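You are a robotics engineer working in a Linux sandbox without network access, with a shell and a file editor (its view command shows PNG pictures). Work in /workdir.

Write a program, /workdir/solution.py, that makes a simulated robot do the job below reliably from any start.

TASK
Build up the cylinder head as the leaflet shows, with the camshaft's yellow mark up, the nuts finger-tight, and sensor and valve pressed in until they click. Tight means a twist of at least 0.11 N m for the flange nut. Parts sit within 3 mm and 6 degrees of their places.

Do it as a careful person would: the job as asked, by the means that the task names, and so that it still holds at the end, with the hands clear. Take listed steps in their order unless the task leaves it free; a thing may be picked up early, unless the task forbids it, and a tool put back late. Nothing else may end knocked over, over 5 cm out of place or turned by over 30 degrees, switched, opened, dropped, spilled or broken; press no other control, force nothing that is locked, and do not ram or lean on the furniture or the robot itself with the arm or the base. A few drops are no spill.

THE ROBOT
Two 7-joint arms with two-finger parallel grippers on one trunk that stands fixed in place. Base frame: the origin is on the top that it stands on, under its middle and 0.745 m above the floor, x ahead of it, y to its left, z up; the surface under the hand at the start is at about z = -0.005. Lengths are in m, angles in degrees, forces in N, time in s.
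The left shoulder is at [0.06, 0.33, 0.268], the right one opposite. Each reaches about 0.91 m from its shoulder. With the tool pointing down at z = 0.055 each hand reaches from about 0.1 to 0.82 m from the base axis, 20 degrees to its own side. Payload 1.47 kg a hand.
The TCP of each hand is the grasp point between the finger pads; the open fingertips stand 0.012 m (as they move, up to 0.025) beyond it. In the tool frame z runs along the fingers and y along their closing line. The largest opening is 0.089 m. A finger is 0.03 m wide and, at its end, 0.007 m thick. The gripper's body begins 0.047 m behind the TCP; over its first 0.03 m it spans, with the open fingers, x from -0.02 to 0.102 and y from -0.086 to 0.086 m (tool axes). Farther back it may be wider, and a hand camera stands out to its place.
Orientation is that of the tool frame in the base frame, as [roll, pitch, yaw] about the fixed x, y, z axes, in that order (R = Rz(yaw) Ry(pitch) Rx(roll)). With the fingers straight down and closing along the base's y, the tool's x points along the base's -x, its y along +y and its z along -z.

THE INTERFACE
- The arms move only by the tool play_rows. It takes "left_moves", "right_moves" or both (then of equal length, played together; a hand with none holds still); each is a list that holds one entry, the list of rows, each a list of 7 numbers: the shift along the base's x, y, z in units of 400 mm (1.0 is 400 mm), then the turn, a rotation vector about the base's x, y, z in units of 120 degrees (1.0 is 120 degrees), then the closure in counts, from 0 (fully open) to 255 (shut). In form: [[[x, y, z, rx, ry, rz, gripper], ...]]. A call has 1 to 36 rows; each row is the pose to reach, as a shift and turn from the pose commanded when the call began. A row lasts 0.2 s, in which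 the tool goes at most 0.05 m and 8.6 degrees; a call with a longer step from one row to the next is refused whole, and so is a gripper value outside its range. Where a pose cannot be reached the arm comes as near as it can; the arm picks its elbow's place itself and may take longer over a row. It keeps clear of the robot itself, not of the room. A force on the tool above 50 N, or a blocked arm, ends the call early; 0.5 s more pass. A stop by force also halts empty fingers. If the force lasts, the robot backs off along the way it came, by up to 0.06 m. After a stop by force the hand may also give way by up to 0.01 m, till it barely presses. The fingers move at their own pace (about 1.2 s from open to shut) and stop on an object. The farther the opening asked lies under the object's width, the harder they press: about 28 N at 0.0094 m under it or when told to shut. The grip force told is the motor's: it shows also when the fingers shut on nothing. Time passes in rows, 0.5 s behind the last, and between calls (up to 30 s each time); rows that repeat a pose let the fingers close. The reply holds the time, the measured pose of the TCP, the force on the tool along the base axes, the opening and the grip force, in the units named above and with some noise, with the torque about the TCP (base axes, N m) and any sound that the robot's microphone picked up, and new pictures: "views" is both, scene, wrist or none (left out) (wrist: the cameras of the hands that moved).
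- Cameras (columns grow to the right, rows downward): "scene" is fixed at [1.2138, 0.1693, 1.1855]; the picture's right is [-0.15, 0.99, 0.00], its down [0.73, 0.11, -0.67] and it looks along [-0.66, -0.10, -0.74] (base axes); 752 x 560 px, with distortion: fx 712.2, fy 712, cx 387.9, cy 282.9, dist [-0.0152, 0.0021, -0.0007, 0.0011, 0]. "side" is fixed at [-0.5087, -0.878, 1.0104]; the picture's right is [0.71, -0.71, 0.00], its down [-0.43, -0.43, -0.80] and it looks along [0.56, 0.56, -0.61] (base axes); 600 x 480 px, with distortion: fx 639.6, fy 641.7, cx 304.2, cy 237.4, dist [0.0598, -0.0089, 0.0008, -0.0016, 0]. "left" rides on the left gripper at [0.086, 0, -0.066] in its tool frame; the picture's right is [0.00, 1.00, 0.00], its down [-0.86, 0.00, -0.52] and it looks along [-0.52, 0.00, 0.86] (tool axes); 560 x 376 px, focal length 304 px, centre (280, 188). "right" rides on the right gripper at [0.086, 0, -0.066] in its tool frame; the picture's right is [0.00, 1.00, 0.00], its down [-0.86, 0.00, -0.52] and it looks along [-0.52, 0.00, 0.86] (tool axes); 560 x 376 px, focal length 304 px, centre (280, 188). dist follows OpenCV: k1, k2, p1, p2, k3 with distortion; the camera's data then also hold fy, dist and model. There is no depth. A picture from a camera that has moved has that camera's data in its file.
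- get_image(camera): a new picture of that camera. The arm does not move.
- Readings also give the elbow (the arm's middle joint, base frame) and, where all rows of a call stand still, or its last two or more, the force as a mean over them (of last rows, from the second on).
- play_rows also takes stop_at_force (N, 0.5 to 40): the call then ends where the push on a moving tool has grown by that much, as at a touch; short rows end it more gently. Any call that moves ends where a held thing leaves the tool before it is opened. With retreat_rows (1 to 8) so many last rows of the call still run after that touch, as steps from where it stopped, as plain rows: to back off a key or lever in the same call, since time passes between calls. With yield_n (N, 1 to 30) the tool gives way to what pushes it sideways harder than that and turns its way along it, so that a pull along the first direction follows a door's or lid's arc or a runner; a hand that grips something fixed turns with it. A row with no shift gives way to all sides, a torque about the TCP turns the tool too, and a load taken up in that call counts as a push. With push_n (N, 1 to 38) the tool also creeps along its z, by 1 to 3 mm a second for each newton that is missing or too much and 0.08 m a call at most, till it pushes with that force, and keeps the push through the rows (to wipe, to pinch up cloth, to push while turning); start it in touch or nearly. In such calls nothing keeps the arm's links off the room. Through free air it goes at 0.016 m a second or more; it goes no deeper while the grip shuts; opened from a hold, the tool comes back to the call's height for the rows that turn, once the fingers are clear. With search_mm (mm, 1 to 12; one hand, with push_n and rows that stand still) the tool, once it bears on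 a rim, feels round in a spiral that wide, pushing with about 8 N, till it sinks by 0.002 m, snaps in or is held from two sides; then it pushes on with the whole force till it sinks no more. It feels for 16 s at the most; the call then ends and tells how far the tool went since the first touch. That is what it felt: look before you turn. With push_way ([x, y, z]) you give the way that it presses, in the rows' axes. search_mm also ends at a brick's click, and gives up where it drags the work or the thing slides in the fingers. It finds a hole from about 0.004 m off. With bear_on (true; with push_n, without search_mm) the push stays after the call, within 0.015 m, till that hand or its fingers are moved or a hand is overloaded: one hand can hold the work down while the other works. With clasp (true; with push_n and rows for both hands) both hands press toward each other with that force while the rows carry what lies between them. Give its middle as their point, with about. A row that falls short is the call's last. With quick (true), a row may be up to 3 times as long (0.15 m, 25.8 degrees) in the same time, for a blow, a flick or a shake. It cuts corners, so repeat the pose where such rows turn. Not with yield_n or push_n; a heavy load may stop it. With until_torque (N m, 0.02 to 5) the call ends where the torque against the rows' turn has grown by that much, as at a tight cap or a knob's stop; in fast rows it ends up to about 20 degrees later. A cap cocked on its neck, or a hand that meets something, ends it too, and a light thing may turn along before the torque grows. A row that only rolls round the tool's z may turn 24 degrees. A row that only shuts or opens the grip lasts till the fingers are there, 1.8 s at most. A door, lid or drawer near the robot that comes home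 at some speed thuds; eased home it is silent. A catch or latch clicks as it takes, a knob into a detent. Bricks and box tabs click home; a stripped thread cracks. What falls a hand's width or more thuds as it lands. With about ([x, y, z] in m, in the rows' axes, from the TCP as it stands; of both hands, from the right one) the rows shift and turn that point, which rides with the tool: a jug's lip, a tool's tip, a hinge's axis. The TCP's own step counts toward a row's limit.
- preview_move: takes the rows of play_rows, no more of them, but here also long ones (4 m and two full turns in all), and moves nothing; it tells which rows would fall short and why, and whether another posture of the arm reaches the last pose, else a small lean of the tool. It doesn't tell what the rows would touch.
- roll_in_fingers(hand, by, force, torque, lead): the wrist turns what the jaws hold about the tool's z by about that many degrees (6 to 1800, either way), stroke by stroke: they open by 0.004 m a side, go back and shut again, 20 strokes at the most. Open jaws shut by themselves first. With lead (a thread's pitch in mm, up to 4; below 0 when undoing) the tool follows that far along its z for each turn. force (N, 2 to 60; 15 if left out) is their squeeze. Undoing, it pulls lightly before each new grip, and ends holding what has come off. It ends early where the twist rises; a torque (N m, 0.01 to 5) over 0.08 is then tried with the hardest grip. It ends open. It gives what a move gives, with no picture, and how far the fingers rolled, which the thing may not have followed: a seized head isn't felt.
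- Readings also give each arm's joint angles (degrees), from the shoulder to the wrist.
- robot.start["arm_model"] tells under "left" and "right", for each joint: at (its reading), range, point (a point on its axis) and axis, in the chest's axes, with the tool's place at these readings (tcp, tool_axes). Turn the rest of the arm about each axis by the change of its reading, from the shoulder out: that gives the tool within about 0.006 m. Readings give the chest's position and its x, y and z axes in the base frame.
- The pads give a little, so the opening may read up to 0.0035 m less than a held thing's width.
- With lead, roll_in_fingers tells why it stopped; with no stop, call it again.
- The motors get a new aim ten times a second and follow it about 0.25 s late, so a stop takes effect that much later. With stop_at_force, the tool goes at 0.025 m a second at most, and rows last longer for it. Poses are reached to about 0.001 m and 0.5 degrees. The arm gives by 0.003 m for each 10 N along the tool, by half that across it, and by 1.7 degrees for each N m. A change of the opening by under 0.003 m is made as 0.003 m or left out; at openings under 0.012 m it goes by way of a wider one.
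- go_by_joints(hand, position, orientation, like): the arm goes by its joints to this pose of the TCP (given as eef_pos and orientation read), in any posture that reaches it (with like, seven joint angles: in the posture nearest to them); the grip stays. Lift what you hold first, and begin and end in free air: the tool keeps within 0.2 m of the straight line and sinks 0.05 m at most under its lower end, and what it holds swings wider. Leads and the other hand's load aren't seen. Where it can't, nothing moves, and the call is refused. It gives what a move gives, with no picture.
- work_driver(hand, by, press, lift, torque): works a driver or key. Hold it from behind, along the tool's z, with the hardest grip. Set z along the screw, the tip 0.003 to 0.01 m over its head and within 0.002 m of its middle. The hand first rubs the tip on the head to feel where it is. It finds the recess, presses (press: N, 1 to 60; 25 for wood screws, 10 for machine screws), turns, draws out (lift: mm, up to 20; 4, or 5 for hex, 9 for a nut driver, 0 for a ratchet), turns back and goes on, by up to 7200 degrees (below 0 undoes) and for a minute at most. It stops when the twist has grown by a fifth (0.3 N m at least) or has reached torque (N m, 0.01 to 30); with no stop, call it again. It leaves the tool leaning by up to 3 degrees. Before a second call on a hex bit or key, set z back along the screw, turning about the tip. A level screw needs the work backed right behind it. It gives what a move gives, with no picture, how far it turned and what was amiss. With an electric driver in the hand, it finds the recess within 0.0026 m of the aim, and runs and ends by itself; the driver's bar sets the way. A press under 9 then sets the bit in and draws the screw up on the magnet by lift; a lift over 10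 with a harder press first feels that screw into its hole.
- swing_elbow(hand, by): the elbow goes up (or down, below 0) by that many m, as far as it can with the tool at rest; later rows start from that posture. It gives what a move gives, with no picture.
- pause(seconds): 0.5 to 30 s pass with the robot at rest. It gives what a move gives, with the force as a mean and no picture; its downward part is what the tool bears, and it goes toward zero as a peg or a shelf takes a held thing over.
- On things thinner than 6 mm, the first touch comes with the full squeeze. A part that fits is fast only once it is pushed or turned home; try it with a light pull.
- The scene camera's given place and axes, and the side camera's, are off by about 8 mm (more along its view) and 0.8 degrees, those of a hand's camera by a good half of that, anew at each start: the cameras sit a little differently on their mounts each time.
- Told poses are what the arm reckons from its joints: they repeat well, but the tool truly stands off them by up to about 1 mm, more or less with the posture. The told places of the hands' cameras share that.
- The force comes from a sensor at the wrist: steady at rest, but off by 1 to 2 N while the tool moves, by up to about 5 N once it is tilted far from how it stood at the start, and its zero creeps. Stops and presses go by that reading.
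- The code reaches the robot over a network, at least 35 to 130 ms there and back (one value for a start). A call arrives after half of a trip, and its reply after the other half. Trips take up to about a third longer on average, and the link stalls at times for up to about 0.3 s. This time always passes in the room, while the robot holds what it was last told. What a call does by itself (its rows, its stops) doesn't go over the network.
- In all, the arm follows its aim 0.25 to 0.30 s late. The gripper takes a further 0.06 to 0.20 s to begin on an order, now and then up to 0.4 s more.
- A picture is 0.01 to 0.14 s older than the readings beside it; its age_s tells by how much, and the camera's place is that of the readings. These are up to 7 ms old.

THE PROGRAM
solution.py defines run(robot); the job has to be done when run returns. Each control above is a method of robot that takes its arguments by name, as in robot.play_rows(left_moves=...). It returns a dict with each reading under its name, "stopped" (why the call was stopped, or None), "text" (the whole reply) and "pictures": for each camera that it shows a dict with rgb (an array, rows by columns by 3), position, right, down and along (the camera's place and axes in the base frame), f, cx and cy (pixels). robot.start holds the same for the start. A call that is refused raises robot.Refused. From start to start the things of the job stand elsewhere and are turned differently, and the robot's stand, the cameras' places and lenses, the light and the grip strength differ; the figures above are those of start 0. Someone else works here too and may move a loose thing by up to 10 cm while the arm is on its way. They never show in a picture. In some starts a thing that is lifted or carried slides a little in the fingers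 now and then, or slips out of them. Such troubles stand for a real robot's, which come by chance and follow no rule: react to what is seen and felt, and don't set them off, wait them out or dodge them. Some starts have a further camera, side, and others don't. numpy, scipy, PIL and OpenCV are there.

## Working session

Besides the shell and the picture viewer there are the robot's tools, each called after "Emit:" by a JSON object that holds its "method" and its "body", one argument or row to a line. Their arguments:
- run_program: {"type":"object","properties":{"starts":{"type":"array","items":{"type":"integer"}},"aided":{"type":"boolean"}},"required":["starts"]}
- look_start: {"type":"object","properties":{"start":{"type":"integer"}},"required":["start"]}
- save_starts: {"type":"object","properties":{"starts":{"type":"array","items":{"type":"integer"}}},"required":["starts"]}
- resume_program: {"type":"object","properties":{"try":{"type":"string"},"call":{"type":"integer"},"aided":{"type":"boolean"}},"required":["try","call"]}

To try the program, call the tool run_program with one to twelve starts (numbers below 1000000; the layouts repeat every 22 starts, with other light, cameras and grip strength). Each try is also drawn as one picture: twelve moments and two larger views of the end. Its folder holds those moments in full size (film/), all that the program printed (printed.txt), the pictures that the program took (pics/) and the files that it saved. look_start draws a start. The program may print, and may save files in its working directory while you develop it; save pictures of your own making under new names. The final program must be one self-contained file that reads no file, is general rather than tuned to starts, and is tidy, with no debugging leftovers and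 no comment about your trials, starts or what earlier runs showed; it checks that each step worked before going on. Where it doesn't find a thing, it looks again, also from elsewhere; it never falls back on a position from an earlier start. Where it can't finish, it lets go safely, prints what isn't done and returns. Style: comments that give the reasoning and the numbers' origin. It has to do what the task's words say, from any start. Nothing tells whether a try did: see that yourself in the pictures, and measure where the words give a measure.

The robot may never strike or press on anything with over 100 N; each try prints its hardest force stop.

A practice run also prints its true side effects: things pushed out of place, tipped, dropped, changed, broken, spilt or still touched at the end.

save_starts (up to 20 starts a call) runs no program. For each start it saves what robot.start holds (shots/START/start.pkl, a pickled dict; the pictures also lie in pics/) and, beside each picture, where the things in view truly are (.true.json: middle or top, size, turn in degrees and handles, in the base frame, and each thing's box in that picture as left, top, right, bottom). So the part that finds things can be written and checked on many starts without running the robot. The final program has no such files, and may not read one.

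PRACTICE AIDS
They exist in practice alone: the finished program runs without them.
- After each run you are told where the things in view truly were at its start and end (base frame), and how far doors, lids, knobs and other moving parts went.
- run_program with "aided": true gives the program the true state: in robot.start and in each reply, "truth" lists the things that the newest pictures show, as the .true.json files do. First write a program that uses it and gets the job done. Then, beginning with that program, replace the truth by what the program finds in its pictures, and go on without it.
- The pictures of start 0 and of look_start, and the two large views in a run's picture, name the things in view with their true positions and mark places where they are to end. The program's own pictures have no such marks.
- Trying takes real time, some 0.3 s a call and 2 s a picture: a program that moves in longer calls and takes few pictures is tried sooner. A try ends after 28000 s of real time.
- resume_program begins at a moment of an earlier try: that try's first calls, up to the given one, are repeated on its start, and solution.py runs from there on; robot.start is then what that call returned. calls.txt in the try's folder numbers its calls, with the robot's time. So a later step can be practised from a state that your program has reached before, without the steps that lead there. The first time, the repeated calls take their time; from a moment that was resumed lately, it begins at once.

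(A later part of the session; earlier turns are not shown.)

```bash
cd /workdir && cat src/35_fit.py src/45_parts.py; cat dev/plan.py; cat dev/ed.py
```

```text
class EdgeScan:
    """A thing's edges as one picture should show them, and the edges that it does show nearby."""

    STEP = 0.5

    def __init__(self, thing, view, twists, others):
        edges = thing.shape.edges(placed(inverse(thing.T), view.eye))
        start, end = (placed(thing.T, points) for points in edges)
        span = view.project(end) - view.project(start)
        pieces = np.clip(np.ceil(length(span) / 4), 1, 80).astype(int)
        edge = np.repeat(np.arange(len(span)), pieces)
        share = np.concatenate([(np.arange(n) + 0.5) / n for n in pieces])
        points = start[edge] + share[:, None] * (end - start)[edge]
        seen = view.sees(points, [thing, *others])
        points, edge = points[seen], edge[seen]
        self.weight = (length(span) / pieces)[edge]
        if len(points):
            pixels, along = view.project(points), unit(span[edge])
            across = along[:, ::-1] * [1, -1]
            self.rates = np.array([
                dot(view.project(points + t[:3] + np.cross(t[3:], points - thing.at)) - pixels, across)
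                for t in twists])
            self.half = int(min(1.2 * length(self.rates.T).max() + 4, 60) / self.STEP)
            self.peaks = self.scan(view, pixels, along, across)

    def scan(self, view, pixels, along, across):
        """Edge strength, 0 to 1, across each sample; zero except where the change is steepest."""
        offsets = self.STEP * np.arange(-self.half, self.half + 1)
        lines = pixels[:, None] + offsets[:, None] * across[:, None]
        # Shadows change brightness but not colour, so colour counts for more.
        before, on, after = (view.sample(lines + side * along[:, None]) * np.float32([1, 2, 1])
                             for side in (-1.2, 0, 1.2))
        slope = length(ndimage.gaussian_filter1d(before + on + after, 1.6, 1, 1)) / 3 / self.STEP
        askew = length(ndimage.gaussian_filter1d(after - before, 1.6, 1)) / 2.4
        strength = np.maximum(slope**2 - 2 * askew**2, 0)
        return (slope == ndimage.maximum_filter1d(slope, 3, 1)) * strength / (strength + 0.04**2)

    def blur(self, pixels):
        reach = int(3 * pixels / self.STEP)
        falloff = -0.5 * (np.arange(-reach, reach + 1) * self.STEP / pixels)**2
        self.ridges = np.exp(ndimage.grey_dilation(np.log(self.peaks + 1e-4), structure=falloff[None]))

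    def matched(self, amounts):
        """The length of edge, in px, that is borne out after so much of each twist."""
        place = np.clip(amounts @ self.rates / self.STEP + self.half, 0, 2 * self.half - 0.01)
        low, rows = place.astype(int), np.arange(len(self.weight))
        below, above = self.ridges[rows, low], self.ridges[rows, low + 1]
        return (below + (above - below) * (place - low)) @ self.weight


def freedom(shift=0.0, rise=0.0, turns=()):
    """Twists for a fit: a level shift, a change of height, and turns as (axis, degrees)."""
    twists = [np.r_[size * way, 0, 0, 0] for size, way in ((shift, X), (shift, Y), (rise, UP)) if size]
    return np.array(twists + [np.r_[0, 0, 0, np.radians(size) * axis] for axis, size in turns])


def fit(thing, views, twists, others=()):
    """Moves a thing, within the twists, onto its edges in the pictures.

    Returns the share of its visible edges that the pictures bear out, and their length in px.
    """
    random = np.random.default_rng(0)
    for scale, sharpness, tries in ((1, 1.6, 400), (0.4, 1.0, 150), (0.15, 0.7, 50)):
        scans = [EdgeScan(thing, view, twists * scale, others) for view in views]
        scans = [scan for scan in scans if len(scan.weight)]
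        if not scans:
            return 0, 0
        for scan in scans:
            scan.blur(sharpness)
        best = np.zeros(len(twists))
        for spread, count in ((1, tries), (0.4, 50), (0.2, 40), (0.08, 30)):
            amounts = np.r_[[best], best + random.uniform(-spread, spread, (count, len(twists)))]
            matched = sum(scan.matched(amounts) for scan in scans)
            best = amounts[matched.argmax()]
        thing.T = nudged(thing.T, best @ twists * scale)
    visible = sum(scan.weight.sum() for scan in scans)
    return matched.max() / visible, visible


def best_views(thing, views, fixtures, count=3):
    """The views that show most of a thing, from nearest by."""
    points = placed(thing.T, thing.shape.corners[::7])
    worth = {}
    for view in sorted(views, key=lambda view: length(view.eye - thing.at)):
        share = view.sees(points, fixtures).mean()
        if share:
            worth[view] = share**2 / length(view.eye - thing.at)
        if len(worth) > 2 * count:
            break
    return sorted(worth, key=worth.get, reverse=True)[:count]


def is_round(part):
    """Whether a part looks the same from all sides, as it stands."""
    return part.shape in TAPPETS and abs(part.T[2, 2]) > 0.9


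def leeway(part, shift):
    """The twists within which a part that lies still is fitted."""
    axis, across = part.T[:3, 2], unit(np.cross(UP, part.T[:3, 2]))
    if part.shape is CAMSHAFT:
        return freedom(shift, shift, [(UP, 300 * shift), (across, 300 * shift), (axis, 12)])
    return freedom(shift, 0, [] if is_round(part) else [(UP, 30 if part.shape is NUT else 10)])


LEANING = freedom(0.003, 0.005, [(UP, 8), (X, 14), (Y, 14)])


def shading(part, view):
    """From -1 to 1, how far light and dark bear out which end of a part is which."""
    eye = placed(inverse(part.T), view.eye)
    fan = part.T @ spin(UP, heading(eye) + np.arange(-50, 51, 10))

    def light(points):
        points = placed(fan, np.multiply(points, MM))
        seen = view.sees(points.reshape(-1, 3)).mean() > 0.6
        return view.sample(view.project(points))[..., 0].mean(0) * seen

    if part.shape is SENSOR:
        spigot, connector = light([(8.2, 0, -27), (7.7, 0, 25)])
        return np.clip(spigot - connector, -1, 1)
    if part.shape in TAPPETS and 0.42 < abs(unit(eye)[2]) < 0.97:
        # Seen aslant, the far wall of the recess is a band that is 0.3 or more darker than what
        # lies on either side of it. On the plain end no band is darker than 0.1.
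        end, radius = np.sign(eye[2]), part.shape.spans[0][1] / 2 / MM
        across = light([(inset - radius, 0, 13 * end) for inset in np.arange(1.4, 9, 0.25)])
        band = max(min(across[:k + 1].max(), across[k:k + 11].max()) - across[k] for k in range(len(across)))
        return end * np.clip((0.18 - band) / 0.1, -1, 1) * across.any()
    return 0


Likeness = namedtuple('Likeness', 'evidence share part')


def likeness(part, views, twists, others, favour=0.0):
    """Fits a copy of a part. Any clutter bears out a quarter of its edges; the rest is evidence."""
    part = copy.copy(part)
    share, visible = fit(part, views, twists, others)
    ends = np.mean([shading(part, view) for view in views])
    return Likeness((share + favour + 0.1 * ends - 0.25) * visible, share, part)


def recognise(part, views, others, thorough=False):
    """Fits a part anew, and also as it might lie otherwise; returns the share of edges borne out.

    Only several views from all round tell every way to lie, and whether it leans on something.
    """
    if part.shape is CAMSHAFT:
        poses = part.T @ spin(UP, np.arange(0, 360, 24))
    elif thorough:
        foot = pose([*part.at[:2], placed(part.T, part.shape.corners)[:, 2].min()])
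        poses = [foot @ spin(UP, yaw) @ rest for rest in part.shape.rests for yaw in yaws_of(part.shape, rest)]
    else:
        poses = [part.T @ spin(X if abs(part.T[2, 2]) > 0.9 else unit(part.T[2, :3] * [1, 1, 0]), 180)]
    # What is believed is given up only for what is better by more than the scatter of the fits.
    found = [likeness(each, views, leeway(each, 0.005), others, 0.04 * (each is part))
             for each in (part, *(Thing(part.shape, T) for T in poses))]
    if thorough and part.shape is not CAMSHAFT:
        for flat in heapq.nlargest(3, found, key=lambda each: each.share):
            propped = flat
            for _ in range(3):
                propped = likeness(propped.part, views, LEANING, others, -0.04)
            found += [propped] * bool(propped.part.at[2] > flat.part.at[2] + 0.002)
    _, share, best = max(found, key=lambda each: each.evidence)
    part.T = best.T
    return share


def yaws_of(kind, rest):
    """Turns about the vertical, close enough for a fit, in which a resting part looks different."""
    on_end = abs(rest[2, 2]) > 0.9
    return [0] if on_end and kind is not CAP else range(0, 180 if on_end else 360, 15)


def guess_camshaft(views, grid, floor, fixtures):
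    """Yields evidence and pose. It lies on its cradle with its axis 39 mm up, or tipped by the sprocket."""
    mosaic = Mosaic(views, grid, floor + 0.03, fixtures)
    yaws = range(0, 180, 2)
    scores = np.array([mosaic.matches(Thing(CAMSHAFT, spin(UP, yaw) @ spin(X, 90))) for yaw in yaws])
    for (_, best, cell), flip, (height, pitch) in itertools.product(
            peaks(scores, 7)[:2], (0, 180), ((0.039, 0), (0.020, 2))):
        shaft = Thing(CAMSHAFT, pose([*grid.point(*cell), floor + height])
                      @ spin(UP, yaws[best] + flip) @ spin(X, 90 - pitch))
        yield fit(shaft, best_views(shaft, views, fixtures), leeway(shaft, 0.006), fixtures)[0], shaft


def guess_parts(wanted, views, grid, floor, fixtures, taken):
    """Yields evidence and pose for small parts on a level surface; wanted counts each kind."""
    low, high = (Mosaic(views, grid, floor + height, fixtures) for height in (0.011, 0.026))
    free = ~taken[BENCH.index(grid.point(*np.indices(grid.shape)))]
    few = wanted.total() < 4
    for kind, rest in ((kind, rest) for kind in wanted for rest in kind.rests):
        on_end = abs(rest[2, 2]) > 0.9
        mosaic = high if on_end and kind is not NUT else low
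        yaws = yaws_of(kind, rest)
        scores = free * np.array([mosaic.matches(Thing(kind, spin(UP, yaw) @ rest)) for yaw in yaws])
        usual = rest is kind.rests[0]
        likely = peaks(scores, 5)[:30 if usual else 10] if few else peaks(scores, 9)[:18 if usual else 4]
        for (match, best, cell), flip in itertools.product(likely, [0] if on_end else [0, 180]):
            part = Thing(kind, pose([*grid.point(*cell), floor]) @ spin(UP, yaws[best] + flip) @ rest)
            seen_in = best_views(part, views, fixtures)
            share, visible = fit(part, seen_in, leeway(part, 0.004), fixtures)
            if few:
                share = max(share, fit(copy.copy(part), seen_in, LEANING, fixtures)[0])
            # Any clutter bears out some 30 % of a shape's edges; long outlines prove more.
            size = visible / sum((1 / length(view.eye - part.at) for view in seen_in), 1e-9)
            if taken[BENCH.cover(part.clouds())].mean() < 0.4:
                yield (share - 0.3) * np.sqrt(size) * match * (1 if usual else 0.7), part


exec(open('dev/lib.py').read()); exec(open('dev/mock.py').read())
KINDS={k.name:k for k in(INLET,EXHAUST,CAP,NUT,SENSOR,VALVE,CAMSHAFT)}
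class M2(Mock):
    width=0
    def play_rows(s,views=None,stop_at_force=None,push_n=None,search_mm=None,push_way=None,**k):
        r=Mock.play_rows(s,**k); h='left' if 'left_moves' in k else 'right'
        if r[h+'_finger_gap']<s.width: r[h+'_finger_gap']=s.width; s.held=True
        elif getattr(s,'held',0): s.width=0; s.held=False
        r['text']='heard: snap'; r['stopped']=None; return r
    def roll_in_fingers(s,hand,**k):
        s.r=dict(s.r); s.r['text']='rose to the torque'; s.r[hand+'_finger_gap']=.021; s.width=0; s.held=False; return s.r
def restore(s):
    st=pickle.load(open(f'dev/st/{s}.pkl','rb')); job=Job(M2(s)); job.head=Thing(HEAD,st['head'])
    job.clutter,job.bench,job.tall=st['clutter'],st['bench'],st['tall']
    job.loose=[Thing(KINDS[n],T) for n,T in st['loose']]; job.seats=[Thing(KINDS[n],T) for n,T in st['seats']]
    job.map_room()
    for h in job.hands: job.park(h)
    return job
def ypr(T):
    z=T[:3,2]; return f'yaw {heading(np.cross(-UP,T[:3,1])*-1):.0f} lean {np.degrees(np.arccos(min(1,-z[2])))*np.sign(-T[2,0]+1e-6):.0f}'
real_rec=recognise; real_inspect=Job.inspect
if __name__=='__main__': recognise=lambda *a,**k:1
HT=[]
real_fit=fit; Hand.look=lambda s:None
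fit=lambda *a,**k:(1,100); Job.square_up=lambda *a:0; Job.check_camshaft=lambda *a:0; Job.tighten=lambda s,h,T:s.let_go(h,.02)
_pick,_lay,_bring=Job.pick,Job.lay_down,Job.bring
VERB=len(sys.argv)==2
def pick(s,part,hand,g):
    s.map_room(part); c=s.crowding(g)
    if VERB or c>60: print('  pick',part.shape.name,part.at.round(3),hand.side,ypr(g.T),'open+',round((g.opening-g.width)*1e3),'crowd',round(c))
    o=Hand.open
    def op(h,gap):
        if gap==0 and h is hand and length(h.T[:3,3]-g.T[:3,3])<.01: h.robot.width=g.width
        o(h,gap)
    Hand.open=op
    try:_pick(s,part,hand,g)
    finally: Hand.open=o
def lay(s,hand,T): print('  LAY',hand.load.shape.name,T[:3,3].round(3),ypr(T)); _lay(s,hand,T)
def bring(s,seat,hand):
    T=_bring(s,seat,hand)
    if VERB: print('  into',ypr(T),'crowd',round(s.crowding(Option(T,hand.gap+.007))),hand.joints.round(),'cpu',round(time.process_time()))
    return T
Job.pick,Job.lay_down,Job.bring=pick,lay,bring
_go=Hand.go_by_joints; _sw=Hand.swing; CUR=[]
def go(h,goal):
    if h.load: CUR.append(placed(h.arm.tool(np.linspace(h.joints,goal,20)),h.load.at[None])[:,0,2].max())
    return _go(h,goal)
def sw(h,*a):
    CUR.clear(); _sw(h,*a)
    if h.load: HT.append((round(max(CUR)*100),len(CUR)))
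Hand.go_by_joints,Hand.swing=go,sw
if __name__=='__main__':
  for s in map(int,sys.argv[1:]):
    t=time.process_time(); job=restore(s); print('layout',s)
    def nosurvey(): raise Failed('survey')
    job.survey=nosurvey
    for seat in job.seats:
        try: job.install(seat)
        except Failed as e:
            if 'boss' not in str(e): print('  FAILED',seat.shape.name,seat.at.round(3),e)
            for h in job.hands: h.open(.05)
            if seat not in job.fitted: job.fitted.append(seat)
    c=Counter(job.hands[0].robot.calls); print('  cpu',round(time.process_time()-t),dict(c),'H',*sorted(h for h,_ in HT)[8:],'legs',sum(n for _,n in HT),flush=True)
def load_state(path):
    st=pickle.load(open('/workdir/runs/'+path,'rb')); n=int(re.search(r'start(\d+)',path)[1])
    job=Job(M2(n%22)); job.head=Thing(HEAD,st['head']); job.clutter,job.bench,job.tall=st['clutter'],st['bench'],st['tall']
    job.loose=[Thing(KINDS[n],T) for n,T in st['loose']]; job.seats=[Thing(KINDS[n],T) for n,T in st['seats']]; job.fitted=[job.seats[k] for k in st['fitted']]
    for h,c in zip(job.hands,st['cams']): h.camera.__dict__.update(c)
    job.map_room()
    for h in job.hands: job.park(h)
    return job
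def run_views(run,last=None):
    job=load_state(run+'/state00.pkl'); cams={h.side:h.camera for h in job.hands}
    for f in sorted(glob.glob(f'/workdir/runs/{run}/v*.png')):
        d=json.load(open(f[:-4]+'.json'))
        if last is None or d['stack'][-1] in last:
            v=load_view(f,cams); v.d=d; yield job,v
def sub(f,a,b):
    import glob
    f=glob.glob(f'/workdir/src/{f}*.py')[0] if '/' not in f else f
    s=open(f).read(); assert s.count(a)==1,(f,a,s.count(a)); open(f,'w').write(s.replace(a,b))
def redef(f,name,new):
    import glob,re
    f=glob.glob(f'/workdir/src/{f}*.py')[0]; L=open(f).read().split('\n')
    i=[k for k,l in enumerate(L) if re.match(rf'\s*(def|class) {name}\b',l)]; assert len(i)==1,(name,i); i=i[0]
    ind=len(L[i])-len(L[i].lstrip()); j=i+1
    while j<len(L) and (not L[j].strip() or len(L[j])-len(L[j].lstrip())>ind): j+=1
    while not L[j-1].strip(): j-=1
    if not new:
        while j<len(L) and not L[j].strip(): j+=1
    open(f,'w').write('\n'.join(L[:i]+(new.strip('\n').split('\n') if new else [])+L[j:]))
```

```bash
cd /workdir && cat src/30_vision.py src/40_find.py; cat dev/wrap.py; cat dev/x36.py; cat dev/scan.sh
```

```text
# ---------------------------------------------------------------------------- pictures

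class Camera:
    """What is learnt about a hand's camera: its error on the mount, and how it renders colours."""

    def __init__(self):
        self.mount = np.zeros(6)
        self.grey = np.zeros(3)
        self.bench = np.zeros(3)


class View:
    """A picture as three log channels: brightness, green against red, and red against blue."""

    def __init__(self, picture, camera, tool, gap):
        self.camera = camera
        self.told = frame(picture['position'], [picture[k] for k in ('right', 'down', 'along')])
        self.lens = np.array([[picture['f'], 0, picture['cx']], [0, picture['f'], picture['cy']], UP])
        # The 10 grey levels keep the grain of dark pixels from swamping their colour.
        red, green, blue = cv2.split(np.log(picture['rgb'].astype(np.float32) + 10))
        self.colour = cv2.merge([(red + green + blue) / 3, green - red, red - blue])
        self.size, self.burnt_out = np.array(red.shape[::-1]), picture['rgb'][..., 0] > 248
        self.fingers = grown(self.outline([Thing(jaws(gap), tool)]), 5)

    @property
    def T(self):
        return self.told @ nudged(np.eye(4), self.camera.mount)

    @property
    def eye(self):
        return self.T[:3, 3]

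    def project(self, points):
        seen = placed(inverse(self.T), points) @ self.lens.T
        return seen[..., :2] / np.maximum(seen[..., 2:], 1e-3)

    def outline(self, things):
        clouds = [self.project(cloud) for thing in things for cloud in thing.clouds()]
        return hull_mask(self.size[::-1], clouds)

    def sees(self, points, things=()):
        pixels = self.project(points)
        column, row = np.clip(np.rint(pixels), 0, self.size - 1).astype(int).T
        seen = ((pixels > 3) & (pixels < self.size - 4)).all(1) & ~self.fingers[row, column]
        for thing in things:
            seen[seen] = ~thing.hides(points[seen], self.eye)
        return seen

    def sample(self, pixels):
        return cv2.remap(self.colour, pixels.astype(np.float32), None, cv2.INTER_LINEAR,
                         borderMode=cv2.BORDER_REPLICATE)

    def flatten(self, image, grid, z):
        """The image as it would lie on the level plane at height z."""
        plane = np.c_[grid.cell * Y, grid.cell * X, [*grid.low, z] - self.eye]
        return cv2.warpPerspective(image, self.lens @ self.T[:3, :3].T @ plane, grid.shape[::-1],
                                   flags=cv2.INTER_LINEAR | cv2.WARP_INVERSE_MAP)

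    def shadow(self, things, grid, z):
        """The cells of the level plane at height z that lie behind the things."""
        eye, cast = self.eye, []
        for cloud in (cloud for thing in things for cloud in thing.clouds()):
            if cloud[:, 2].max() > z:
                drop = eye[2] - np.clip(cloud[:, 2:], z, eye[2] - 0.01)
                cast.append(eye + (cloud - eye) * (eye[2] - z) / drop)
        return grid.cover(cast)


def peaks(scores, spacing):
    """The local maxima over a stack of maps, highest first: the score, its map and its cell."""
    top = scores.max(0)
    cells = zip(*np.nonzero((top == ndimage.maximum_filter(top, spacing)) & (top > 0)))
    return sorted(((top[cell], scores[:, cell[0], cell[1]].argmax(), cell) for cell in cells),
                  reverse=True)


def guess_head(views, z):
    """Poses in which the head may stand: it shows as a light deck with a row of dark bores."""
    grid = Grid((0.12, -0.6), (0.78, 0.6), 0.003)
    total, count = np.zeros(grid.shape, np.float32), np.full(grid.shape, 1e-3, np.float32)
    for view in views:
        usable = (~view.fingers).astype(np.float32)
        light = view.colour[..., 0] - np.median(view.colour[..., 0])
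        total += view.flatten(light * usable, grid, z)
        count += view.flatten(usable, grid, z)
    patch = Grid((-0.06, -0.165), (0.06, 0.165), grid.cell)
    dark = Shape([(ring(13, 0, y), 0, 0) for y in INLET_BORES + EXHAUST_BORES]
                 + [(ring(6, x, y), 0, 0) for x, y in [*BOLT_HOLES[:, :2], SENSOR_BOSS, VALVE_BOSS]])
    yaws = range(-30, 31)
    scores = np.array([
        cv2.matchTemplate(total / count, cv2.blur(pattern, (3, 3)), cv2.TM_CCOEFF) for pattern in
        (np.float32(~patch.cover(Thing(dark, spin(UP, yaw)).clouds())) for yaw in yaws)])
    return [pose((*grid.point(*cell) - patch.low, z)) @ spin(UP, yaws[best])
            for _, best, cell in peaks(scores, 15)[:3]]


def find_head(views):
    """The head to within 2 cm. Until they are calibrated, each camera has its own idea of that."""
    def holes_seen(T):
        return sum(len(bolt_holes(view, Thing(HEAD, T), 0.03)[0]) for view in views)

    # The bench lies about 5 mm below the origin; stand and cameras add some 15 mm either way.
    guesses = [T for camera in {view.camera for view in views} for floor in (-20, -5, 10)
               for T in guess_head([view for view in views if view.camera is camera], (floor + DECK) * MM)]
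    # The two rows of bolt holes look alike and lie 84 mm apart.
    best = max(guesses, key=holes_seen)
    return Thing(HEAD, max((best @ pose(shift * X) for shift in (0, -0.084, 0.084)), key=holes_seen))


def hole_scores(view, expected, reach):
    """How much each place within reach of a point looks like a dark bolt hole, 10 mm across."""
    grid = Grid(expected[:2] - 0.008 - reach, expected[:2] + 0.008 + reach, 0.0004)
    radius = np.hypot(*np.mgrid[-20:21, -20:21]) * grid.cell
    pattern = np.clip((radius - 0.005) / 0.001, -1, 1).astype(np.float32)
    flat = view.flatten(view.colour, grid, expected[2])[..., 0]
    score = cv2.matchTemplate(np.exp(flat), pattern, cv2.TM_CCOEFF_NORMED,
                              mask=np.float32(radius < 0.008))
    return np.where(abs(score) < 1, score, 0), grid


def bolt_holes(view, head, reach):
    """The bolt holes that a picture shows: their places on the head, and their pixels."""
    holes = BOLT_HOLES * MM
    holes = holes[view.sees(placed(head.T, holes), [head, STAND])]
    maps = [hole_scores(view, placed(head.T, hole), reach) for hole in holes]
    # The deck has other dark spots, but only the holes are all off by much the same (4 mm).
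    agreed = sum(grown(score > 0.8, 10) * 1 for score, _ in maps)
    places, pixels = [], []
    for hole, (score, grid) in zip(holes, maps):
        i, j = np.unravel_index((score * grown(agreed == agreed.max(), 10)).argmax(), score.shape)
        around = score[max(i - 1, 0):i + 2, max(j - 1, 0):j + 2]
        if around.size == 9 and score[i, j] == around.max() > 0.8:
            di, dj = ((a - c) / (2 * (a - 2 * b + c)) for a, b, c in (around[:, 1], around[1]))
            places.append(hole)
            pixels.append(view.project([*grid.point(i + 20 + di, j + 20 + dj), head.at[2]]))
    # Over a wide reach, fewer than three holes may agree by chance.
    enough = len(places) if len(places) > 2 or reach < 0.01 else 0
    return np.array(places[:enough]), np.array(pixels[:enough])


def calibrate(views, head):
    """Fits the head's pose and the cameras' mounts to the bolt holes.

    Returns, for each camera, how many of the holes it then shows within a pixel of their places.
    """
    cameras = list(dict.fromkeys(view.camera for view in views))
    for reach in (0.03, 0.03, 0.005, 0.002):
        start = head.T
        seen = [(view, *bolt_holes(view, head, reach)) for view in views]
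        seen = [entry for entry in seen if len(entry[1])]

        def misses(x):
            head.T = nudged(start, [*x[:3], 0, 0, x[3]])
            for camera, mount in zip(cameras, x[4:].reshape(-1, 6)):
                camera.mount = mount
            # Mounts are off by about 4 mm and 0.5 degrees; that much counts as 0.2 px.
            prior = x[4:].reshape(-1, 6) * np.repeat([50, 22], 3)
            return np.concatenate([(view.project(placed(head.T, holes)) - pixels).ravel()
                                   for view, holes, pixels in seen] + [prior.ravel()])

        guess = np.concatenate([np.zeros(4)] + [camera.mount for camera in cameras])
        left = misses(least_squares(misses, guess, loss='soft_l1', f_scale=0.5, x_scale=MM).x)
    seen_by = [view.camera for view, holes, _ in seen for _ in holes]
    return Counter(itertools.compress(seen_by, length(left.reshape(-1, 2)) < 1))


# ---------------------------------------------------------------------------- reading the bench

def learn_colours(views, head):
    """Notes how each camera renders the bare bench and the colourless metal of the deck."""
    deck = placed(head.T, np.mgrid[-0.056:0.06:0.028, -0.15:0.151:0.01, 0:1].reshape(3, -1).T)
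    bench = np.mgrid[0.14:0.6:0.02, -0.4:0.5:0.02, 0:1].reshape(3, -1).T
    for camera in {view.camera for view in views}:
        grey, green = (np.concatenate([
            view.sample(view.project(points)[None])[0][view.sees(points, [head, STAND])]
            for view in views if view.camera is camera]) for points in (deck, bench))
        # The brighter half of the deck may be burnt out to white.
        camera.grey = np.median(grey[grey[:, 0] <= np.median(grey[:, 0])], 0)
        camera.bench = np.median(green, 0)


def tints(colour):
    """From colours in which the bench is (0, 1, .) and grey (., 0, 0): how much each looks like
    bench, and how much like brass or wood, from 0 to 1.

    Both benches, green and blue, have more green than red. So have shiny sides that mirror
    them; only top faces can be relied on to stand out.
    """
    light, green, red = np.moveaxis(colour, -1, 0)
    warm = np.clip((red - 0.2) / 0.2, 0, 1) * (green < 1)
    bench = np.clip((green - 0.35) / 0.3, 0, 1) * np.clip((0.7 - light) / 0.2, 0, 1)
    return bench * (1 - warm), warm


def balanced(view):
    grey, bench = view.camera.grey, view.camera.bench
    colour = (view.colour - np.float32(grey)) / np.float32([1, bench[1] - grey[1], 1])
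    colour[view.burnt_out, 1] = 0
    green = abs(colour[..., 1] - 1) < 0.3
    colour[..., 0] -= np.median(colour[green, 0]) if green.mean() > 0.05 else bench[0] - grey[0]
    return colour


def see_through(view, fixtures):
    """The pixels that show open bench or a fixture, and so empty space in front of it."""
    colour = cv2.GaussianBlur(balanced(view), (0, 0), 1.0)
    bench, warm = tints(colour)
    # A green carton or a mirroring side is told from the bench by the sharp edge around it.
    slope = sum(cv2.Sobel(colour[..., :2], -1, *way)**2 for way in ((1, 0), (0, 1))) / 64
    smooth = (bench > 0.5) & (slope @ np.float32([1, 0.16]) < 0.04**2) & (colour[..., 1] < 1.9)
    _, labels = cv2.connectedComponents(np.uint8(smooth), connectivity=4)
    area = np.bincount(labels.ravel())
    wide = (area > 1500) & (np.bincount(labels.ravel(), colour[..., 1].ravel()) < 1.5 * area)
    clear = (wide[labels] & smooth) | (view.outline(fixtures) & (warm < 0.5))
    # Specks of dirt and the seams along the fixtures are closed up.
    return ~grown(~grown(clear, 3), 3) & ~view.fingers


def carve(views, head, floor):
    """How high things stand on the bench, or may stand where no picture shows; and the bench's extent."""
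    grid, fixtures = Grid(cell=2 * BENCH.cell), [Thing(HEAD_BULK, head.T), STAND]
    through = [np.uint8(see_through(view, fixtures)) * 255 for view in views]
    heights, rising = np.zeros(grid.shape, np.float32), True
    for height in np.r_[0.006:0.06:0.006, 0.06:0.305:0.012]:
        z, solid = floor + height, np.ones(grid.shape, bool)
        for view, clear in zip(views, through):
            if view.eye[2] > z + 0.02:
                solid &= (view.flatten(clear, grid, z) < 200) | view.shadow(fixtures, grid, z)
        # Up to 45 mm a top face may stand on sides that look like bench; higher up nothing floats.
        rising = solid & (rising | (height < 0.045))
        heights[rising] = height + 0.004
    # Furniture beyond the edge may pass for bench in one picture, but not in most of them.
    votes = sum(view.flatten(np.float32(clear) - 140 * ~view.fingers, grid, floor)
                for view, clear in zip(views, through))
    heights, votes = (np.kron(cells, np.ones((2, 2), np.float32)) for cells in (heights, votes))
    wide_open = grown(~grown((heights > 0) | (votes <= 0), 15), 12)
    extent = BENCH.cover([BENCH.point(*np.nonzero(wide_open))])
    # No picture shows what is behind the columns, and the hands do not go there.
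    unseen = Thing(Shape([(box(90, 700, -40), 0, 0)]), pose())
    known = grown(BENCH.cover(head.clouds() + FEET.clouds() + unseen.clouds()), 3)
    # Tall things at the bench's edge stand partly outside of what is seen to be bench.
    return heights * ((extent | grown(extent & (heights > 0.09), 40)) & ~known), extent


class Mosaic:
    """The pictures merged on a level plane: what lies at that height comes out sharp."""

    def __init__(self, views, grid, z, fixtures):
        self.grid = grid
        total = np.zeros(grid.shape + (4,), np.float32)
        x, y = (np.float32(low + grid.cell * np.arange(n)) for low, n in zip(grid.low, grid.shape))
        for view in views:
            flat = view.flatten(np.dstack([balanced(view), np.float32(~view.fingers)]), grid, z)
            # Views from straight above count most: they show the least of the things' sides.
            aside = (x[:, None] - float(view.eye[0]))**2 + (y - float(view.eye[1]))**2
            weight = flat[..., 3] * cv2.blur(flat[..., 3], (15, 15))**6 / (0.02 + aside)**2
            flat[..., 3] = 1
            total += flat * (weight * ~view.shadow(fixtures, grid, z))[..., None]
        self.colour = total[..., :3] / np.maximum(total[..., 3:], 1e-3)
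        bench, self.warm = tints(self.colour)
        self.solid = (1 - bench) * (total[..., 3] > 1)
        self.edges = edge_field(self.colour * np.float32([1, 0.5, 1]), 0.08)

    def matches(self, thing):
        """For each cell, how well the thing's outline would match with its origin there."""
        reach = self.grid.cell * np.ceil(length(thing.shape.corners).max() / self.grid.cell + 3)
        fine = Grid([-reach - self.grid.cell / 3] * 2, [reach + self.grid.cell * 2 / 3] * 2,
                    self.grid.cell / 3)
        inside = cv2.resize(np.float32(fine.cover(thing.clouds())), None, fx=1 / 3, fy=1 / 3,
                            interpolation=cv2.INTER_AREA)
        outline = edge_field(inside[..., None], 0.5)
        edges = sum(cv2.filter2D(a, -1, b) for a, b in zip(self.edges, outline))
        tint = 0.5 + 0.5 * self.warm if thing.shape.brass else 1 - self.warm
        filled = cv2.filter2D(self.solid * tint, -1, inside / inside.sum())
        return np.float32(edges / np.hypot(*outline).sum() * filled)


def edge_field(image, soft):
    """Edge directions as doubled angles, so that it is the same which side is the darker."""
    dx, dy = (cv2.Sobel(image, -1, *way).reshape(image.shape) / 8 for way in ((0, 1), (1, 0)))
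    power = dot(dx, dx) + dot(dy, dy) + soft**2
    return (dot(dx, dx) - dot(dy, dy)) / power, 2 * dot(dx, dy) / power




# ---- dev wrapper
import json, pickle, time, traceback
KINDS={k.name:k for k in(INLET,EXHAUST,CAP,NUT,SENSOR,VALVE,CAMSHAFT)}
D={'n':0,'calls':0,'t':0,'job':None,'stack':[]}
def log(*a):
    with open('log.txt','a') as f: f.write(f"[{D['t']:.0f} c{D['calls']}] "+' '.join(str(x) for x in a)+'\n')
def mm(v): return (np.asarray(v)*1000).round(1).tolist()
def state(job):
    return dict(head=job.head.T,clutter=job.clutter,bench=job.bench,tall=job.tall,loose=[(p.shape.name,p.T) for p in job.loose],seats=[(p.shape.name,p.T) for p in job.seats],
      fitted=[job.seats.index(s) for s in job.fitted],cams=[h.camera.__dict__ for h in job.hands],resting=[h.resting for h in job.hands],at_work=job.at_work and job.at_work.side)
class Spy:
    def __init__(s,r): s._r=r; s.start=r.start; s.Refused=r.Refused
    def __getattr__(s,n):
        f=getattr(s._r,n)
        def g(**k):
            try: r=f(**k)
            except s.Refused as e: log('   refused',n,str(e)[:30],'from',D.get(k.get('hand')),'to',np.round(k.get('like',0)).tolist()); raise
            D['calls']+=1; D['t']=r.get('time',D['t'])
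            if n=='preview_move' and 'short' in r['text']: log('   preview',r['text'][:220])
            if n!='preview_move':
                h=k.get('hand') or ('left' if 'left_moves' in k else 'right')
                D[h]=np.round(r[h+'_joint angles']).tolist()
                if 'like' in k and abs(np.array(D[h])-k['like']).max()>15: log('   OTHER POSTURE',D[h],np.round(k['like']).tolist())
                extra={a:b for a,b in k.items() if a in('stop_at_force','push_n','search_mm','by')}
                heard=re.findall('heard:.*',r['text'])
                with open('moves.txt','a') as o: o.write(f"{D['calls']} {D['t']:.1f} {n} {h} {extra} p{mm(r[h+'_eef_pos'])} o{r[h+'_orientation']} F{r[h+'_ft_force']} M{r[h+'_torque']} g{r[h+'_finger_gap']} J{[int(x) for x in D[h]]} {r['stopped']} {heard}\n")
                if r['stopped'] or heard or n=='roll_in_fingers': log('  ',n,extra,'z',mm(r[h+'_eef_pos'][2]),'F',r[h+'_ft_force'],(r['stopped'] or ' '.join(re.findall('stopped:.*',r['text'])))[:70],*heard)
            return r
        return g
_look=Hand.look
def look(hand):
    v=_look(hand); c=hand.reply['pictures'][hand.side]; name=f"v{D['n']:03d}"; D['n']+=1; h=hand.side; job=D['job']
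    cv2.imwrite(name+'.png',c['rgb'][:,:,::-1])
    d={k:np.asarray(x).tolist() for k,x in c.items() if k!='rgb'}
    d.update({'hand':h,h+'_pos':hand.reply[h+'_eef_pos'],h+'_ori':hand.reply[h+'_orientation'],h+'_gap':hand.gap,'stack':D['stack'],'mount':hand.camera.mount.tolist(),
      'load':hand.load and (hand.load.shape.name,hand.load.T.tolist()),'fitted':len(job.fitted),'truth':hand.reply.get('truth'),'loose':[(p.shape.name,p.T.tolist()) for p in job.loose]})
    json.dump(d,open(name+'.json','w')); v.name=name; D['truth']=d['truth']
    return v
Hand.look=look
_fit=fit
def fit(thing,views,twists,others=()):
    T=thing.T; r=_fit(thing,views,twists,others)
    if 'spot_parts' not in D['stack'] and not D.get('quiet'): log('   fit',getattr(thing.shape,'name','head'),[v.name for v in views],'share %.2f px %d'%r,'moved',mm((thing.T-T)[:3,3]),'%.1f deg'%degrees_apart(T,thing.T))
    return r
_rec=recognise
def recognise(p,views,others,thorough=False):
    T=p.T; D['quiet']=1; r=_rec(p,views,others,thorough); D['quiet']=0
    tr=[(mm(t['centre']-p.at),t['tilt']) for t in D.get('truth') or [] if t['name']==p.shape.name and math.dist(t['centre'],p.at)<.02 and p.shape is not CAMSHAFT]
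    log('   INSPECT' if thorough else '   recognise',p.shape.name,*[v.name for v in views[:1]],*([len(views),mm(p.at)] if thorough else []),'tilt %.0f'%np.degrees(np.arccos(p.T[2,2].clip(-1,1))),'true',*tr,'share %.2f'%r,'moved',mm((p.T-T)[:3,3]),'%.1f deg'%degrees_apart(T,p.T),'mark %.1f'%mark_angle(p) if p.shape is CAMSHAFT else ''); return r
def print(*a): log('PRINT',*a)
def trace(name,describe=None,after=None):
    f=getattr(Job,name,None)
    if not f: return
    def g(job,*a,**k):
        D['job']=job; D['stack']=D['stack']+[name]
        if describe: log(name,describe(job,*a))
        try: r=f(job,*a,**k)
        except Failed as e:
            raise
        finally: D['stack']=D['stack'][:-1]
        if after: after(job,r,*a)
        return r
    setattr(Job,name,g)
def ypr(T): return f"yaw {heading(np.cross(UP,T[:3,1])):.0f} lean {np.degrees(np.arccos(min(1,-T[2,2])))*np.sign(T[2,0]+1e-6):.0f}"
def dump(job,*a): pickle.dump(state(job),open(f"state{len(job.fitted):02d}.pkl",'wb')); log('STATE',len(job.fitted),'cpu',round(time.process_time()))
trace('begin',None,dump); trace('install',lambda j,s:f'{s.shape.name} {mm(s.at)}',dump)
trace('survey',lambda j:''); trace('search',lambda j,p:mm(p)); trace('spot_parts',None,lambda j,r,*a:log('missing',{k.name:v for k,v in j.missing().items()},'odd',[(p.shape.name,mm(p.at),round(p.T[2,2],1)) for p in j.loose if not lies_right(p)]))
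trace('pick',lambda j,p,h,g:f'{p.shape.name} {mm(p.at)} {h.side} {ypr(g.T)} w {mm(g.width)} open {mm(g.opening)}',lambda j,r,p,h,g:log('   gap',h.gap))
trace('lay_down',lambda j,h,T:f'{mm(T[:3,3])} {ypr(T)}')
trace('bring',None,lambda j,T,s,h:log('   brought',ypr(T),'off',mm((h.T-T)[:3,3]),'J',h.joints.round().tolist()))
for _n in('check_load','tighten','click_home','check_camshaft','finish'): trace(_n)
def restore(robot,path):
    st=pickle.load(open('/workdir/runs/'+path,'rb')); n=int(re.search(r'start(\d+)',path)[1])
    if 'arm_model' not in robot.start:
        s0=pickle.load(open(f'/workdir/shots/{n%22}/start.pkl','rb')); robot.start={**s0,**robot.start}
    job=D['job']=Job(robot); job.head=Thing(HEAD,st['head']); job.clutter,job.bench,job.tall=st['clutter'],st['bench'],st['tall']
    job.loose=[Thing(KINDS[n],T) for n,T in st['loose']]; job.seats=[Thing(KINDS[n],T) for n,T in st['seats']]; job.fitted=[job.seats[k] for k in st['fitted']]
    for h,c,r in zip(job.hands,st['cams'],st['resting']):
        h.camera.__dict__.update(c); h.resting=r
        if h.side==st['at_work']: job.at_work=h
    job.map_room(); return job
_run=run
def watchdog():
    import os,sys,threading
    main=threading.get_ident()
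    def watch():
        t0=time.time(); calls,cpu=-1,0
        while True:
            threading.Event().wait(5)
            if D['calls']!=calls: calls,cpu=D['calls'],time.process_time()
            if time.process_time()-cpu>400 or time.time()-t0>5400:
                log('WATCHDOG',''.join(traceback.format_stack(sys._current_frames()[main])[-8:])); os._exit(3)
    threading.Thread(target=watch,daemon=True).start()
def run(robot):
    watchdog()
    try: _run(Spy(robot))
    except Exception: log('CRASH',traceback.format_exc())
    log('END cpu',round(time.process_time()))

P_DROP=.2
def _run(robot):
    job=D['job']=Job(robot); job.persist(job.begin,attempts=3)
    rng=np.random.default_rng(int(abs(job.head.at[0])*1e7)); S={'when':None}
    def drop(hand):
        log('INJECT',S['when'],hand.load.shape.name,mm(hand.held.at)); S['when']=None; at=hand.held.at; hand.open(hand.gap+.012); raise Lost('injected drop',at)
    _go,_cl,_call=Hand.go_by_joints,Job.check_load,Hand.call
    def go(hand,goal):
        if hand.load and S['when']=='way':
            _go(hand,hand.joints+(goal-hand.joints)*rng.uniform(.15,.6)); drop(hand)
        return _go(hand,goal)
    def cl(job,hand):
        _cl(job,hand)
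        if S['when']=='lift':
            with contextlib.suppress(Failed):
                if job.room.from_things(hand.T[:3,3])>.075: hand.move(raised(hand.T,.02)@spin(Y,20*(abs(hand.T[2,2])>.9)))
            drop(hand)
        if S['when']=='hover' and 'bring' in D['stack']: drop(hand)
    def call(h,control,**k):
        r=_call(h,control,**k)
        if control=='roll_in_fingers' and S['short'] and h.gap>.012: raise StopIteration
        return r
    _ti=Job.tighten
    def ti(job,hand,T):
        z=hand.T[2,3]
        try: _ti(job,hand,T)
        except StopIteration: log('   short nut sank',mm(z-hand.T[2,3])); job.let_go(hand,hand.gap)
    Hand.go_by_joints,Job.check_load,Hand.call,Job.tighten=go,cl,call,ti
    for n,seat in enumerate(job.seats):
        S['short']=n>12
        S['when']=rng.choice(['lift','way','hover'],p=[.35,.55,.1]) if rng.uniform()<P_DROP*(1.5 if n>8 else .8) and D['t']<500+110*n and seat.shape is not CAMSHAFT else None
        if D['t']>3000: log('PRINT out of dev time at',n); break
        if not job.persist(job.install,seat,attempts=6):
            log('PRINT GAVE UP',seat.shape.name)
            if seat not in job.fitted: job.fitted.append(seat)
    job.persist(job.put_back,attempts=2)
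    job.tour(job.at_work or job.hands[0],[job.head.T@looking_at((0,0,.03),.33,0,10)])
    log('PRINT tilts',[t['tilt'] for t in D['truth'] or []])
    job.persist(job.finish)
#!/bin/sh
r=$1; shift
for s in "$@"; do echo "== $s"; grep 'PRINT\|INJECT\|CRASH\|WATCH\|Error\|heard: sn' runs/${r}_start$s/log.txt | sed 's/ c[0-9]*\]/]/; s/PRINT //; s/Setback: //; s/play_rows.*heard/heard/' | grep -v 'injected drop' | cut -c1-110 | awk '{t=$1; $1=""; if($0==p){n++} else {if(n)printf " (x%d)",n+1; printf "%s%s%s", (NR>1?"\n":""), t,$0; n=0}; p=$0} END{print ""}'; done
```

```bash
cd /workdir && for i in $(seq 1 50); do pgrep -f plan.py >/dev/null || break; sleep 6; done; cat /tmp/all.txt | grep -v '^  cpu' | paste -sd' '; grep cpu /tmp/all.txt | sed 's/{.*}//' | head -22
```

```text
layout 0 layout 1 layout 2 layout 3 layout 4 layout 5   FAILED flange nut [ 0.381 -0.115  0.166] survey layout 6   FAILED valve [0.341 0.029 0.127] survey layout 7 layout 8 layout 9 layout 10 layout 11 layout 12   FAILED valve [0.347 0.059 0.123] survey layout 13 layout 14 layout 15 layout 16 layout 17 layout 18 layout 19 layout 20 layout 21
  cpu 57  H 21 22 22 22 23 23 24 24 24 24 24 24 25 25 25 25 29 33 legs 48
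  cpu 80  H 20 21 22 22 23 23 23 24 24 24 24 24 24 25 28 29 39 legs 50
  cpu 40  H 22 22 23 23 23 23 24 24 24 24 24 24 24 25 33 legs 38
  cpu 89  H 20 21 22 22 22 22 22 23 24 24 24 24 24 24 25 25 25 28 29 legs 44
  cpu 59  H 20 20 21 22 22 22 23 23 23 23 25 25 25 25 25 25 26 29 legs 47
  cpu 57  H 21 22 23 23 23 23 23 24 24 24 24 25 25 29 33 35 36 legs 45
  cpu 40  H 22 22 23 23 23 23 24 25 25 25 25 25 25 29 legs 35
  cpu 58  H 22 22 23 23 23 23 24 24 24 24 24 24 25 25 25 29 legs 38
  cpu 122  H 19 20 20 20 20 20 20 22 22 22 22 23 23 24 24 24 24 24 24 24 24 25 29 legs 55
  cpu 66  H 21 21 22 22 22 22 23 23 23 23 23 25 25 25 25 25 25 30 legs 48
  cpu 35  H 22 22 22 22 22 23 23 24 24 24 24 24 28 29 33 legs 43
  cpu 66  H 22 23 23 23 23 23 23 23 24 25 25 25 25 25 25 25 25 30 legs 46
  cpu 46  H 22 22 22 22 23 23 24 24 24 24 24 24 24 25 29 30 legs 44
  cpu 54  H 21 21 23 23 23 23 23 23 24 24 24 24 24 25 26 26 30 legs 44
  cpu 64  H 20 21 21 22 22 22 22 22 23 23 24 24 24 24 24 26 28 29 legs 46
  cpu 65  H 20 20 22 22 22 22 22 23 23 24 24 24 24 24 25 25 27 29 legs 46
  cpu 65  H 20 21 21 22 22 22 22 22 23 24 24 24 24 24 24 26 29 legs 46
  cpu 88  H 21 21 22 22 22 22 23 23 23 23 23 23 25 25 25 25 25 25 26 29 legs 53
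  cpu 46  H 23 23 23 24 24 24 24 24 25 25 25 26 26 29 35 legs 40
  cpu 53  H 20 21 21 22 22 23 23 23 23 24 24 24 24 24 24 24 29 legs 38
  cpu 62  H 20 22 22 22 22 22 22 23 24 24 24 24 24 24 24 33 35 legs 45
  cpu 48  H 20 22 22 22 22 23 23 24 24 24 24 24 25 25 29 legs 39
```

```bash
cd /workdir && cp -r src src_bak_ctx11 && cat dev/lib.py dev/drops.py dev/win.sh dev/t18.py; sh dev/scan.sh 037 33 37 32 | head -60
```

```text
import glob,json,pickle,sys,time
for _f in sorted(glob.glob('/workdir/src/[0-9]*.py')): exec(compile(open(_f).read(),_f,'exec'))
sys.path.insert(0,'/workdir/dev')
from truth import truth
np.set_printoptions(precision=4,suppress=True,linewidth=170)
cv2.setNumThreads(1)
def load_view(f,cams):
    c=json.load(open(f[:-4]+'.json')); c['rgb']=cv2.imread(f)[:,:,::-1]; h=c['hand']
    T=pose(c[h+'_pos'],Rot.from_euler('xyz',c[h+'_ori'],degrees=True).as_matrix())
    v=View(c,cams[h],T,c[h+'_gap']); v.rgb=c['rgb']; v.name=f; v.hand=h; v.tool=T; return v
def load_survey(s,cams=None):
    cams=cams or {h:Camera() for h in('left','right')}
    return [load_view(f,cams) for f in sorted(glob.glob(f'/workdir/survey/{s}/v*.png'))],cams
def table_z(s): return np.mean([t['centre'][2]-.013 for t in truth(s%100) if 'tappet' in t['name']])
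def draw(view,things,others=(),scale=3,crop=None,colour=(0,0,255)):
    im=cv2.resize(view.rgb[:,:,::-1],None,fx=scale,fy=scale,interpolation=cv2.INTER_CUBIC)
    for t in things:
        a,b=t.shape.edges(placed(inverse(t.T),view.eye)); a,b=placed(t.T,a),placed(t.T,b)
        n=np.maximum(1,(length(view.project(a)-view.project(b))*scale/5).clip(0,300)).astype(int)
        P=np.concatenate([np.linspace(x,y,k,endpoint=False) for x,y,k in zip(a,b,n)])
        for u in view.project(P[view.sees(P,[t,*others])]): 
            x,y=np.rint((u+.5)*scale-.5).astype(int); im[y,x]=colour
    if crop:
        u=np.rint(view.project(things[0].at)*scale).astype(int); c=crop*scale
        im=cv2.getRectSubPix(im,(2*c,2*c),(float(u[0]),float(u[1])))
    return im
def sheet(ims,cols,out='v/m.png'):
    h=max(i.shape[0] for i in ims);w=max(i.shape[1] for i in ims); M=np.zeros((-(-len(ims)//cols)*h,cols*w,3),np.uint8)
    for k,i in enumerate(ims): M[k//cols*h:k//cols*h+i.shape[0],k%cols*w:k%cols*w+i.shape[1]]=i if i.ndim==3 else i[...,None]
    cv2.imwrite('/workdir/'+out,M)
__name__='x'; import sys; ARGS=sys.argv[1:]; sys.argv=['x','0','0']
exec(open('dev/plan.py').read()); fit=real_fit
def cams_of(run):
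    st=pickle.load(open(f'runs/{run}/state00.pkl','rb')); cams={}
    for h,c in zip(('left','right'),st['cams']): cams[h]=Camera(); cams[h].__dict__.update(c)
    return st,cams
def drops():
    for f in sorted(glob.glob('runs/*/drops.jsonl')):
        run=f.split('/')[1]; st,cams=cams_of(run)
        for l in open(f):
            d=json.loads(l); d['run']=run; d['head']=Thing(HEAD,st['head']); d['floor']=st['head'][2,3]-DECK*MM; d['st']=st; d['cams']=cams
            d['V']=[load_view(f'runs/{run}/{v}.png',cams) for v in d['views']]; yield d
def search_views(d):
    n=int(d['views'][0][1:])-1; V=[]
    while n>0 and json.load(open(f"runs/{d['run']}/v{n:03d}.json"))['stack'][-1:]==['search']: V.append(load_view(f"runs/{d['run']}/v{n:03d}.png",d['cams'])); n-=1
    return V
def labelled(last,runs=('029','034','035')):
    "yields run, view, believed Thing, truth entry or None, head"
    for r in sorted(glob.glob('runs/*')):
        run=r[5:]
        if run[:3] not in runs or not glob.glob(r+'/state00.pkl'): continue
        st,cams=cams_of(run); head=Thing(HEAD,st['head'])
        for f in sorted(glob.glob(r+'/v*.json')):
            d=json.load(open(f))
            if d['stack'][-1:]!=[last]: continue
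            v=load_view(f[:-5]+'.png',cams); v.d=d
            if d['load']: p=Thing(KINDS[d['load'][0]],v.tool@np.array(d['load'][1]))
            else:
                aim=placed(v.tool,.02*UP)-HOVER*UP
                p=min((Thing(KINDS[n],np.array(T)) for n,T in d['loose']),key=lambda t:length(t.at-aim))
                if length(p.at-aim)>.03: continue
            tr=[t for t in d['truth'] or [] if t['name']==p.shape.name and math.dist(t['centre'],p.at)<.012]
            yield run,v,p,tr[0] if tr else None,head
#!/bin/sh
# run t0 t1 [moves]
if [ -n "$4" ]; then awk -v a=$2 -v b=$3 '$2>=a && $2<=b' runs/$1/moves.txt | sed 's/ M\[[^]]*\]//; s/{} //; s/None \[\]//; s/, /,/g' | cut -c1-${W:-170}
else awk -v a=$2 -v b=$3 '{t=substr($1,2)+0} t>=a && t<=b' runs/$1/log.txt | sed 's/, /,/g; s/  */ /g' | cut -c1-${W:-150}; fi
import glob,re,math
R=[]
for f in sorted(glob.glob('runs/0[23]*/log.txt')):
    L=open(f).read().split('\n')
    for k,l in enumerate(L):
        m=re.search(r'Setback: the (.*) slipped out',l) or re.search(r'INJECT \w+ (.*) \[',l)
        if not m: continue
        s=next((x for x in L[k:k+4] if '] search [' in x),None); p=next((x for x in L[k:] if '] pick '+m[1] in x or 'GAVE' in x),'')
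        i=[x for x in L[k:L.index(p,k) if p else k] if 'INSPECT '+m[1] in x and float(re.search(r'share (\S+)',x)[1])>.3]
        if not s: continue
        a=eval(s[s.index('search')+7:]); q=re.search(r' (\[[-\d., ]+\])',i[-1] if i else '')
        if f[5:8]=='037': R.append((a[2],m[1].split()[-1][:3],'S' if 'slip' in l else 'i',round(math.dist(a[:2],eval(q[1])[:2])) if q else '?',re.search(r'tilt (\d+)',i[-1])[1] if i else ''))
print('; '.join(f'z{r[0]:.0f} {r[2]} {r[1]} d{r[3]} t{r[4]}' for r in sorted(R)))
== 33
[288] INJECT hover inlet tappet [398.6, -77.2, 184.4]
[380] something is in the way of the hand. (x5)
[615] GAVE UP inlet tappet
[674] something is in the way of the hand.
[719] the inlet tappet slipped out of the fingers.
[762] the inlet tappet lies otherwise than it seemed.
[791] the inlet tappet is not where it was seen.
[1238] something is in the way of the hand. (x2)
[1300] GAVE UP inlet tappet
[1574] the camshaft did not go in. (x4)
[1794] the place to lay the part down is not free.
[1820] the camshaft slipped out of the fingers.
[1820] GAVE UP camshaft
[1878] the bearing cap did not go in.
[1972] something is in the way of the hand.
[2032] the place to lay the part down is not free.
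[3040] out of dev time at 18
[3045] tilts [0, 134, 0, 0, 0, 0, 0, 0, 4, 0, 0, 0, 0, 0, 0, 0]
== 37
[880] INJECT hover bearing cap [358.2, -66.4, 224.0]
[1034] the bearing cap did not go in. (x5)
[1373] GAVE UP bearing cap
[1490] the bearing cap is not where it was seen.
[1519] the arm cannot go straight there. (x5)
[1532] GAVE UP bearing cap
[1533] the arm cannot go straight there. (x6)
[1540] GAVE UP flange nut
[1541] the arm cannot go straight there. (x6)
[1548] GAVE UP flange nut
[1549] the arm cannot go straight there. (x6)
[1556] GAVE UP flange nut
[1557] the arm cannot go straight there. (x6)
[1564] GAVE UP flange nut
[1565] the arm cannot go straight there. (x6)
[1571] GAVE UP flange nut
[1573] the arm cannot go straight there. (x6)
[1580] GAVE UP flange nut
[1607] INJECT way valve [453.2, 10.3, 133.1]
[1648] no valve can be gripped. (x5)
[1648] GAVE UP valve
[1734] heard: snap
[1744] tilts [0, 0, 0, 0, 0, 0, 0, 0, 0, 0, 0, 0, 0, 0, 0, 0]
== 32
[736] INJECT way bearing cap [333.7, -227.1, 109.4]
[928] INJECT lift flange nut [304.9, -53.1, 40.6]
[1001] the flange nut lies otherwise than it seemed.
[1063] the nut did not run down tight.
[1432] INJECT way flange nut [262.9, -86.7, 143.5]
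[1645] INJECT way flange nut [554.4, 74.8, 113.6]
[2269] no flange nut can be gripped. (x6)
[2269] GAVE UP flange nut
[2403] heard: snap (x2)
[2491] tilts [0, 0, 0, 0, 0, 0, 0, 0, 0, 0, 0, 0, 0, 0, 92, 0]
```

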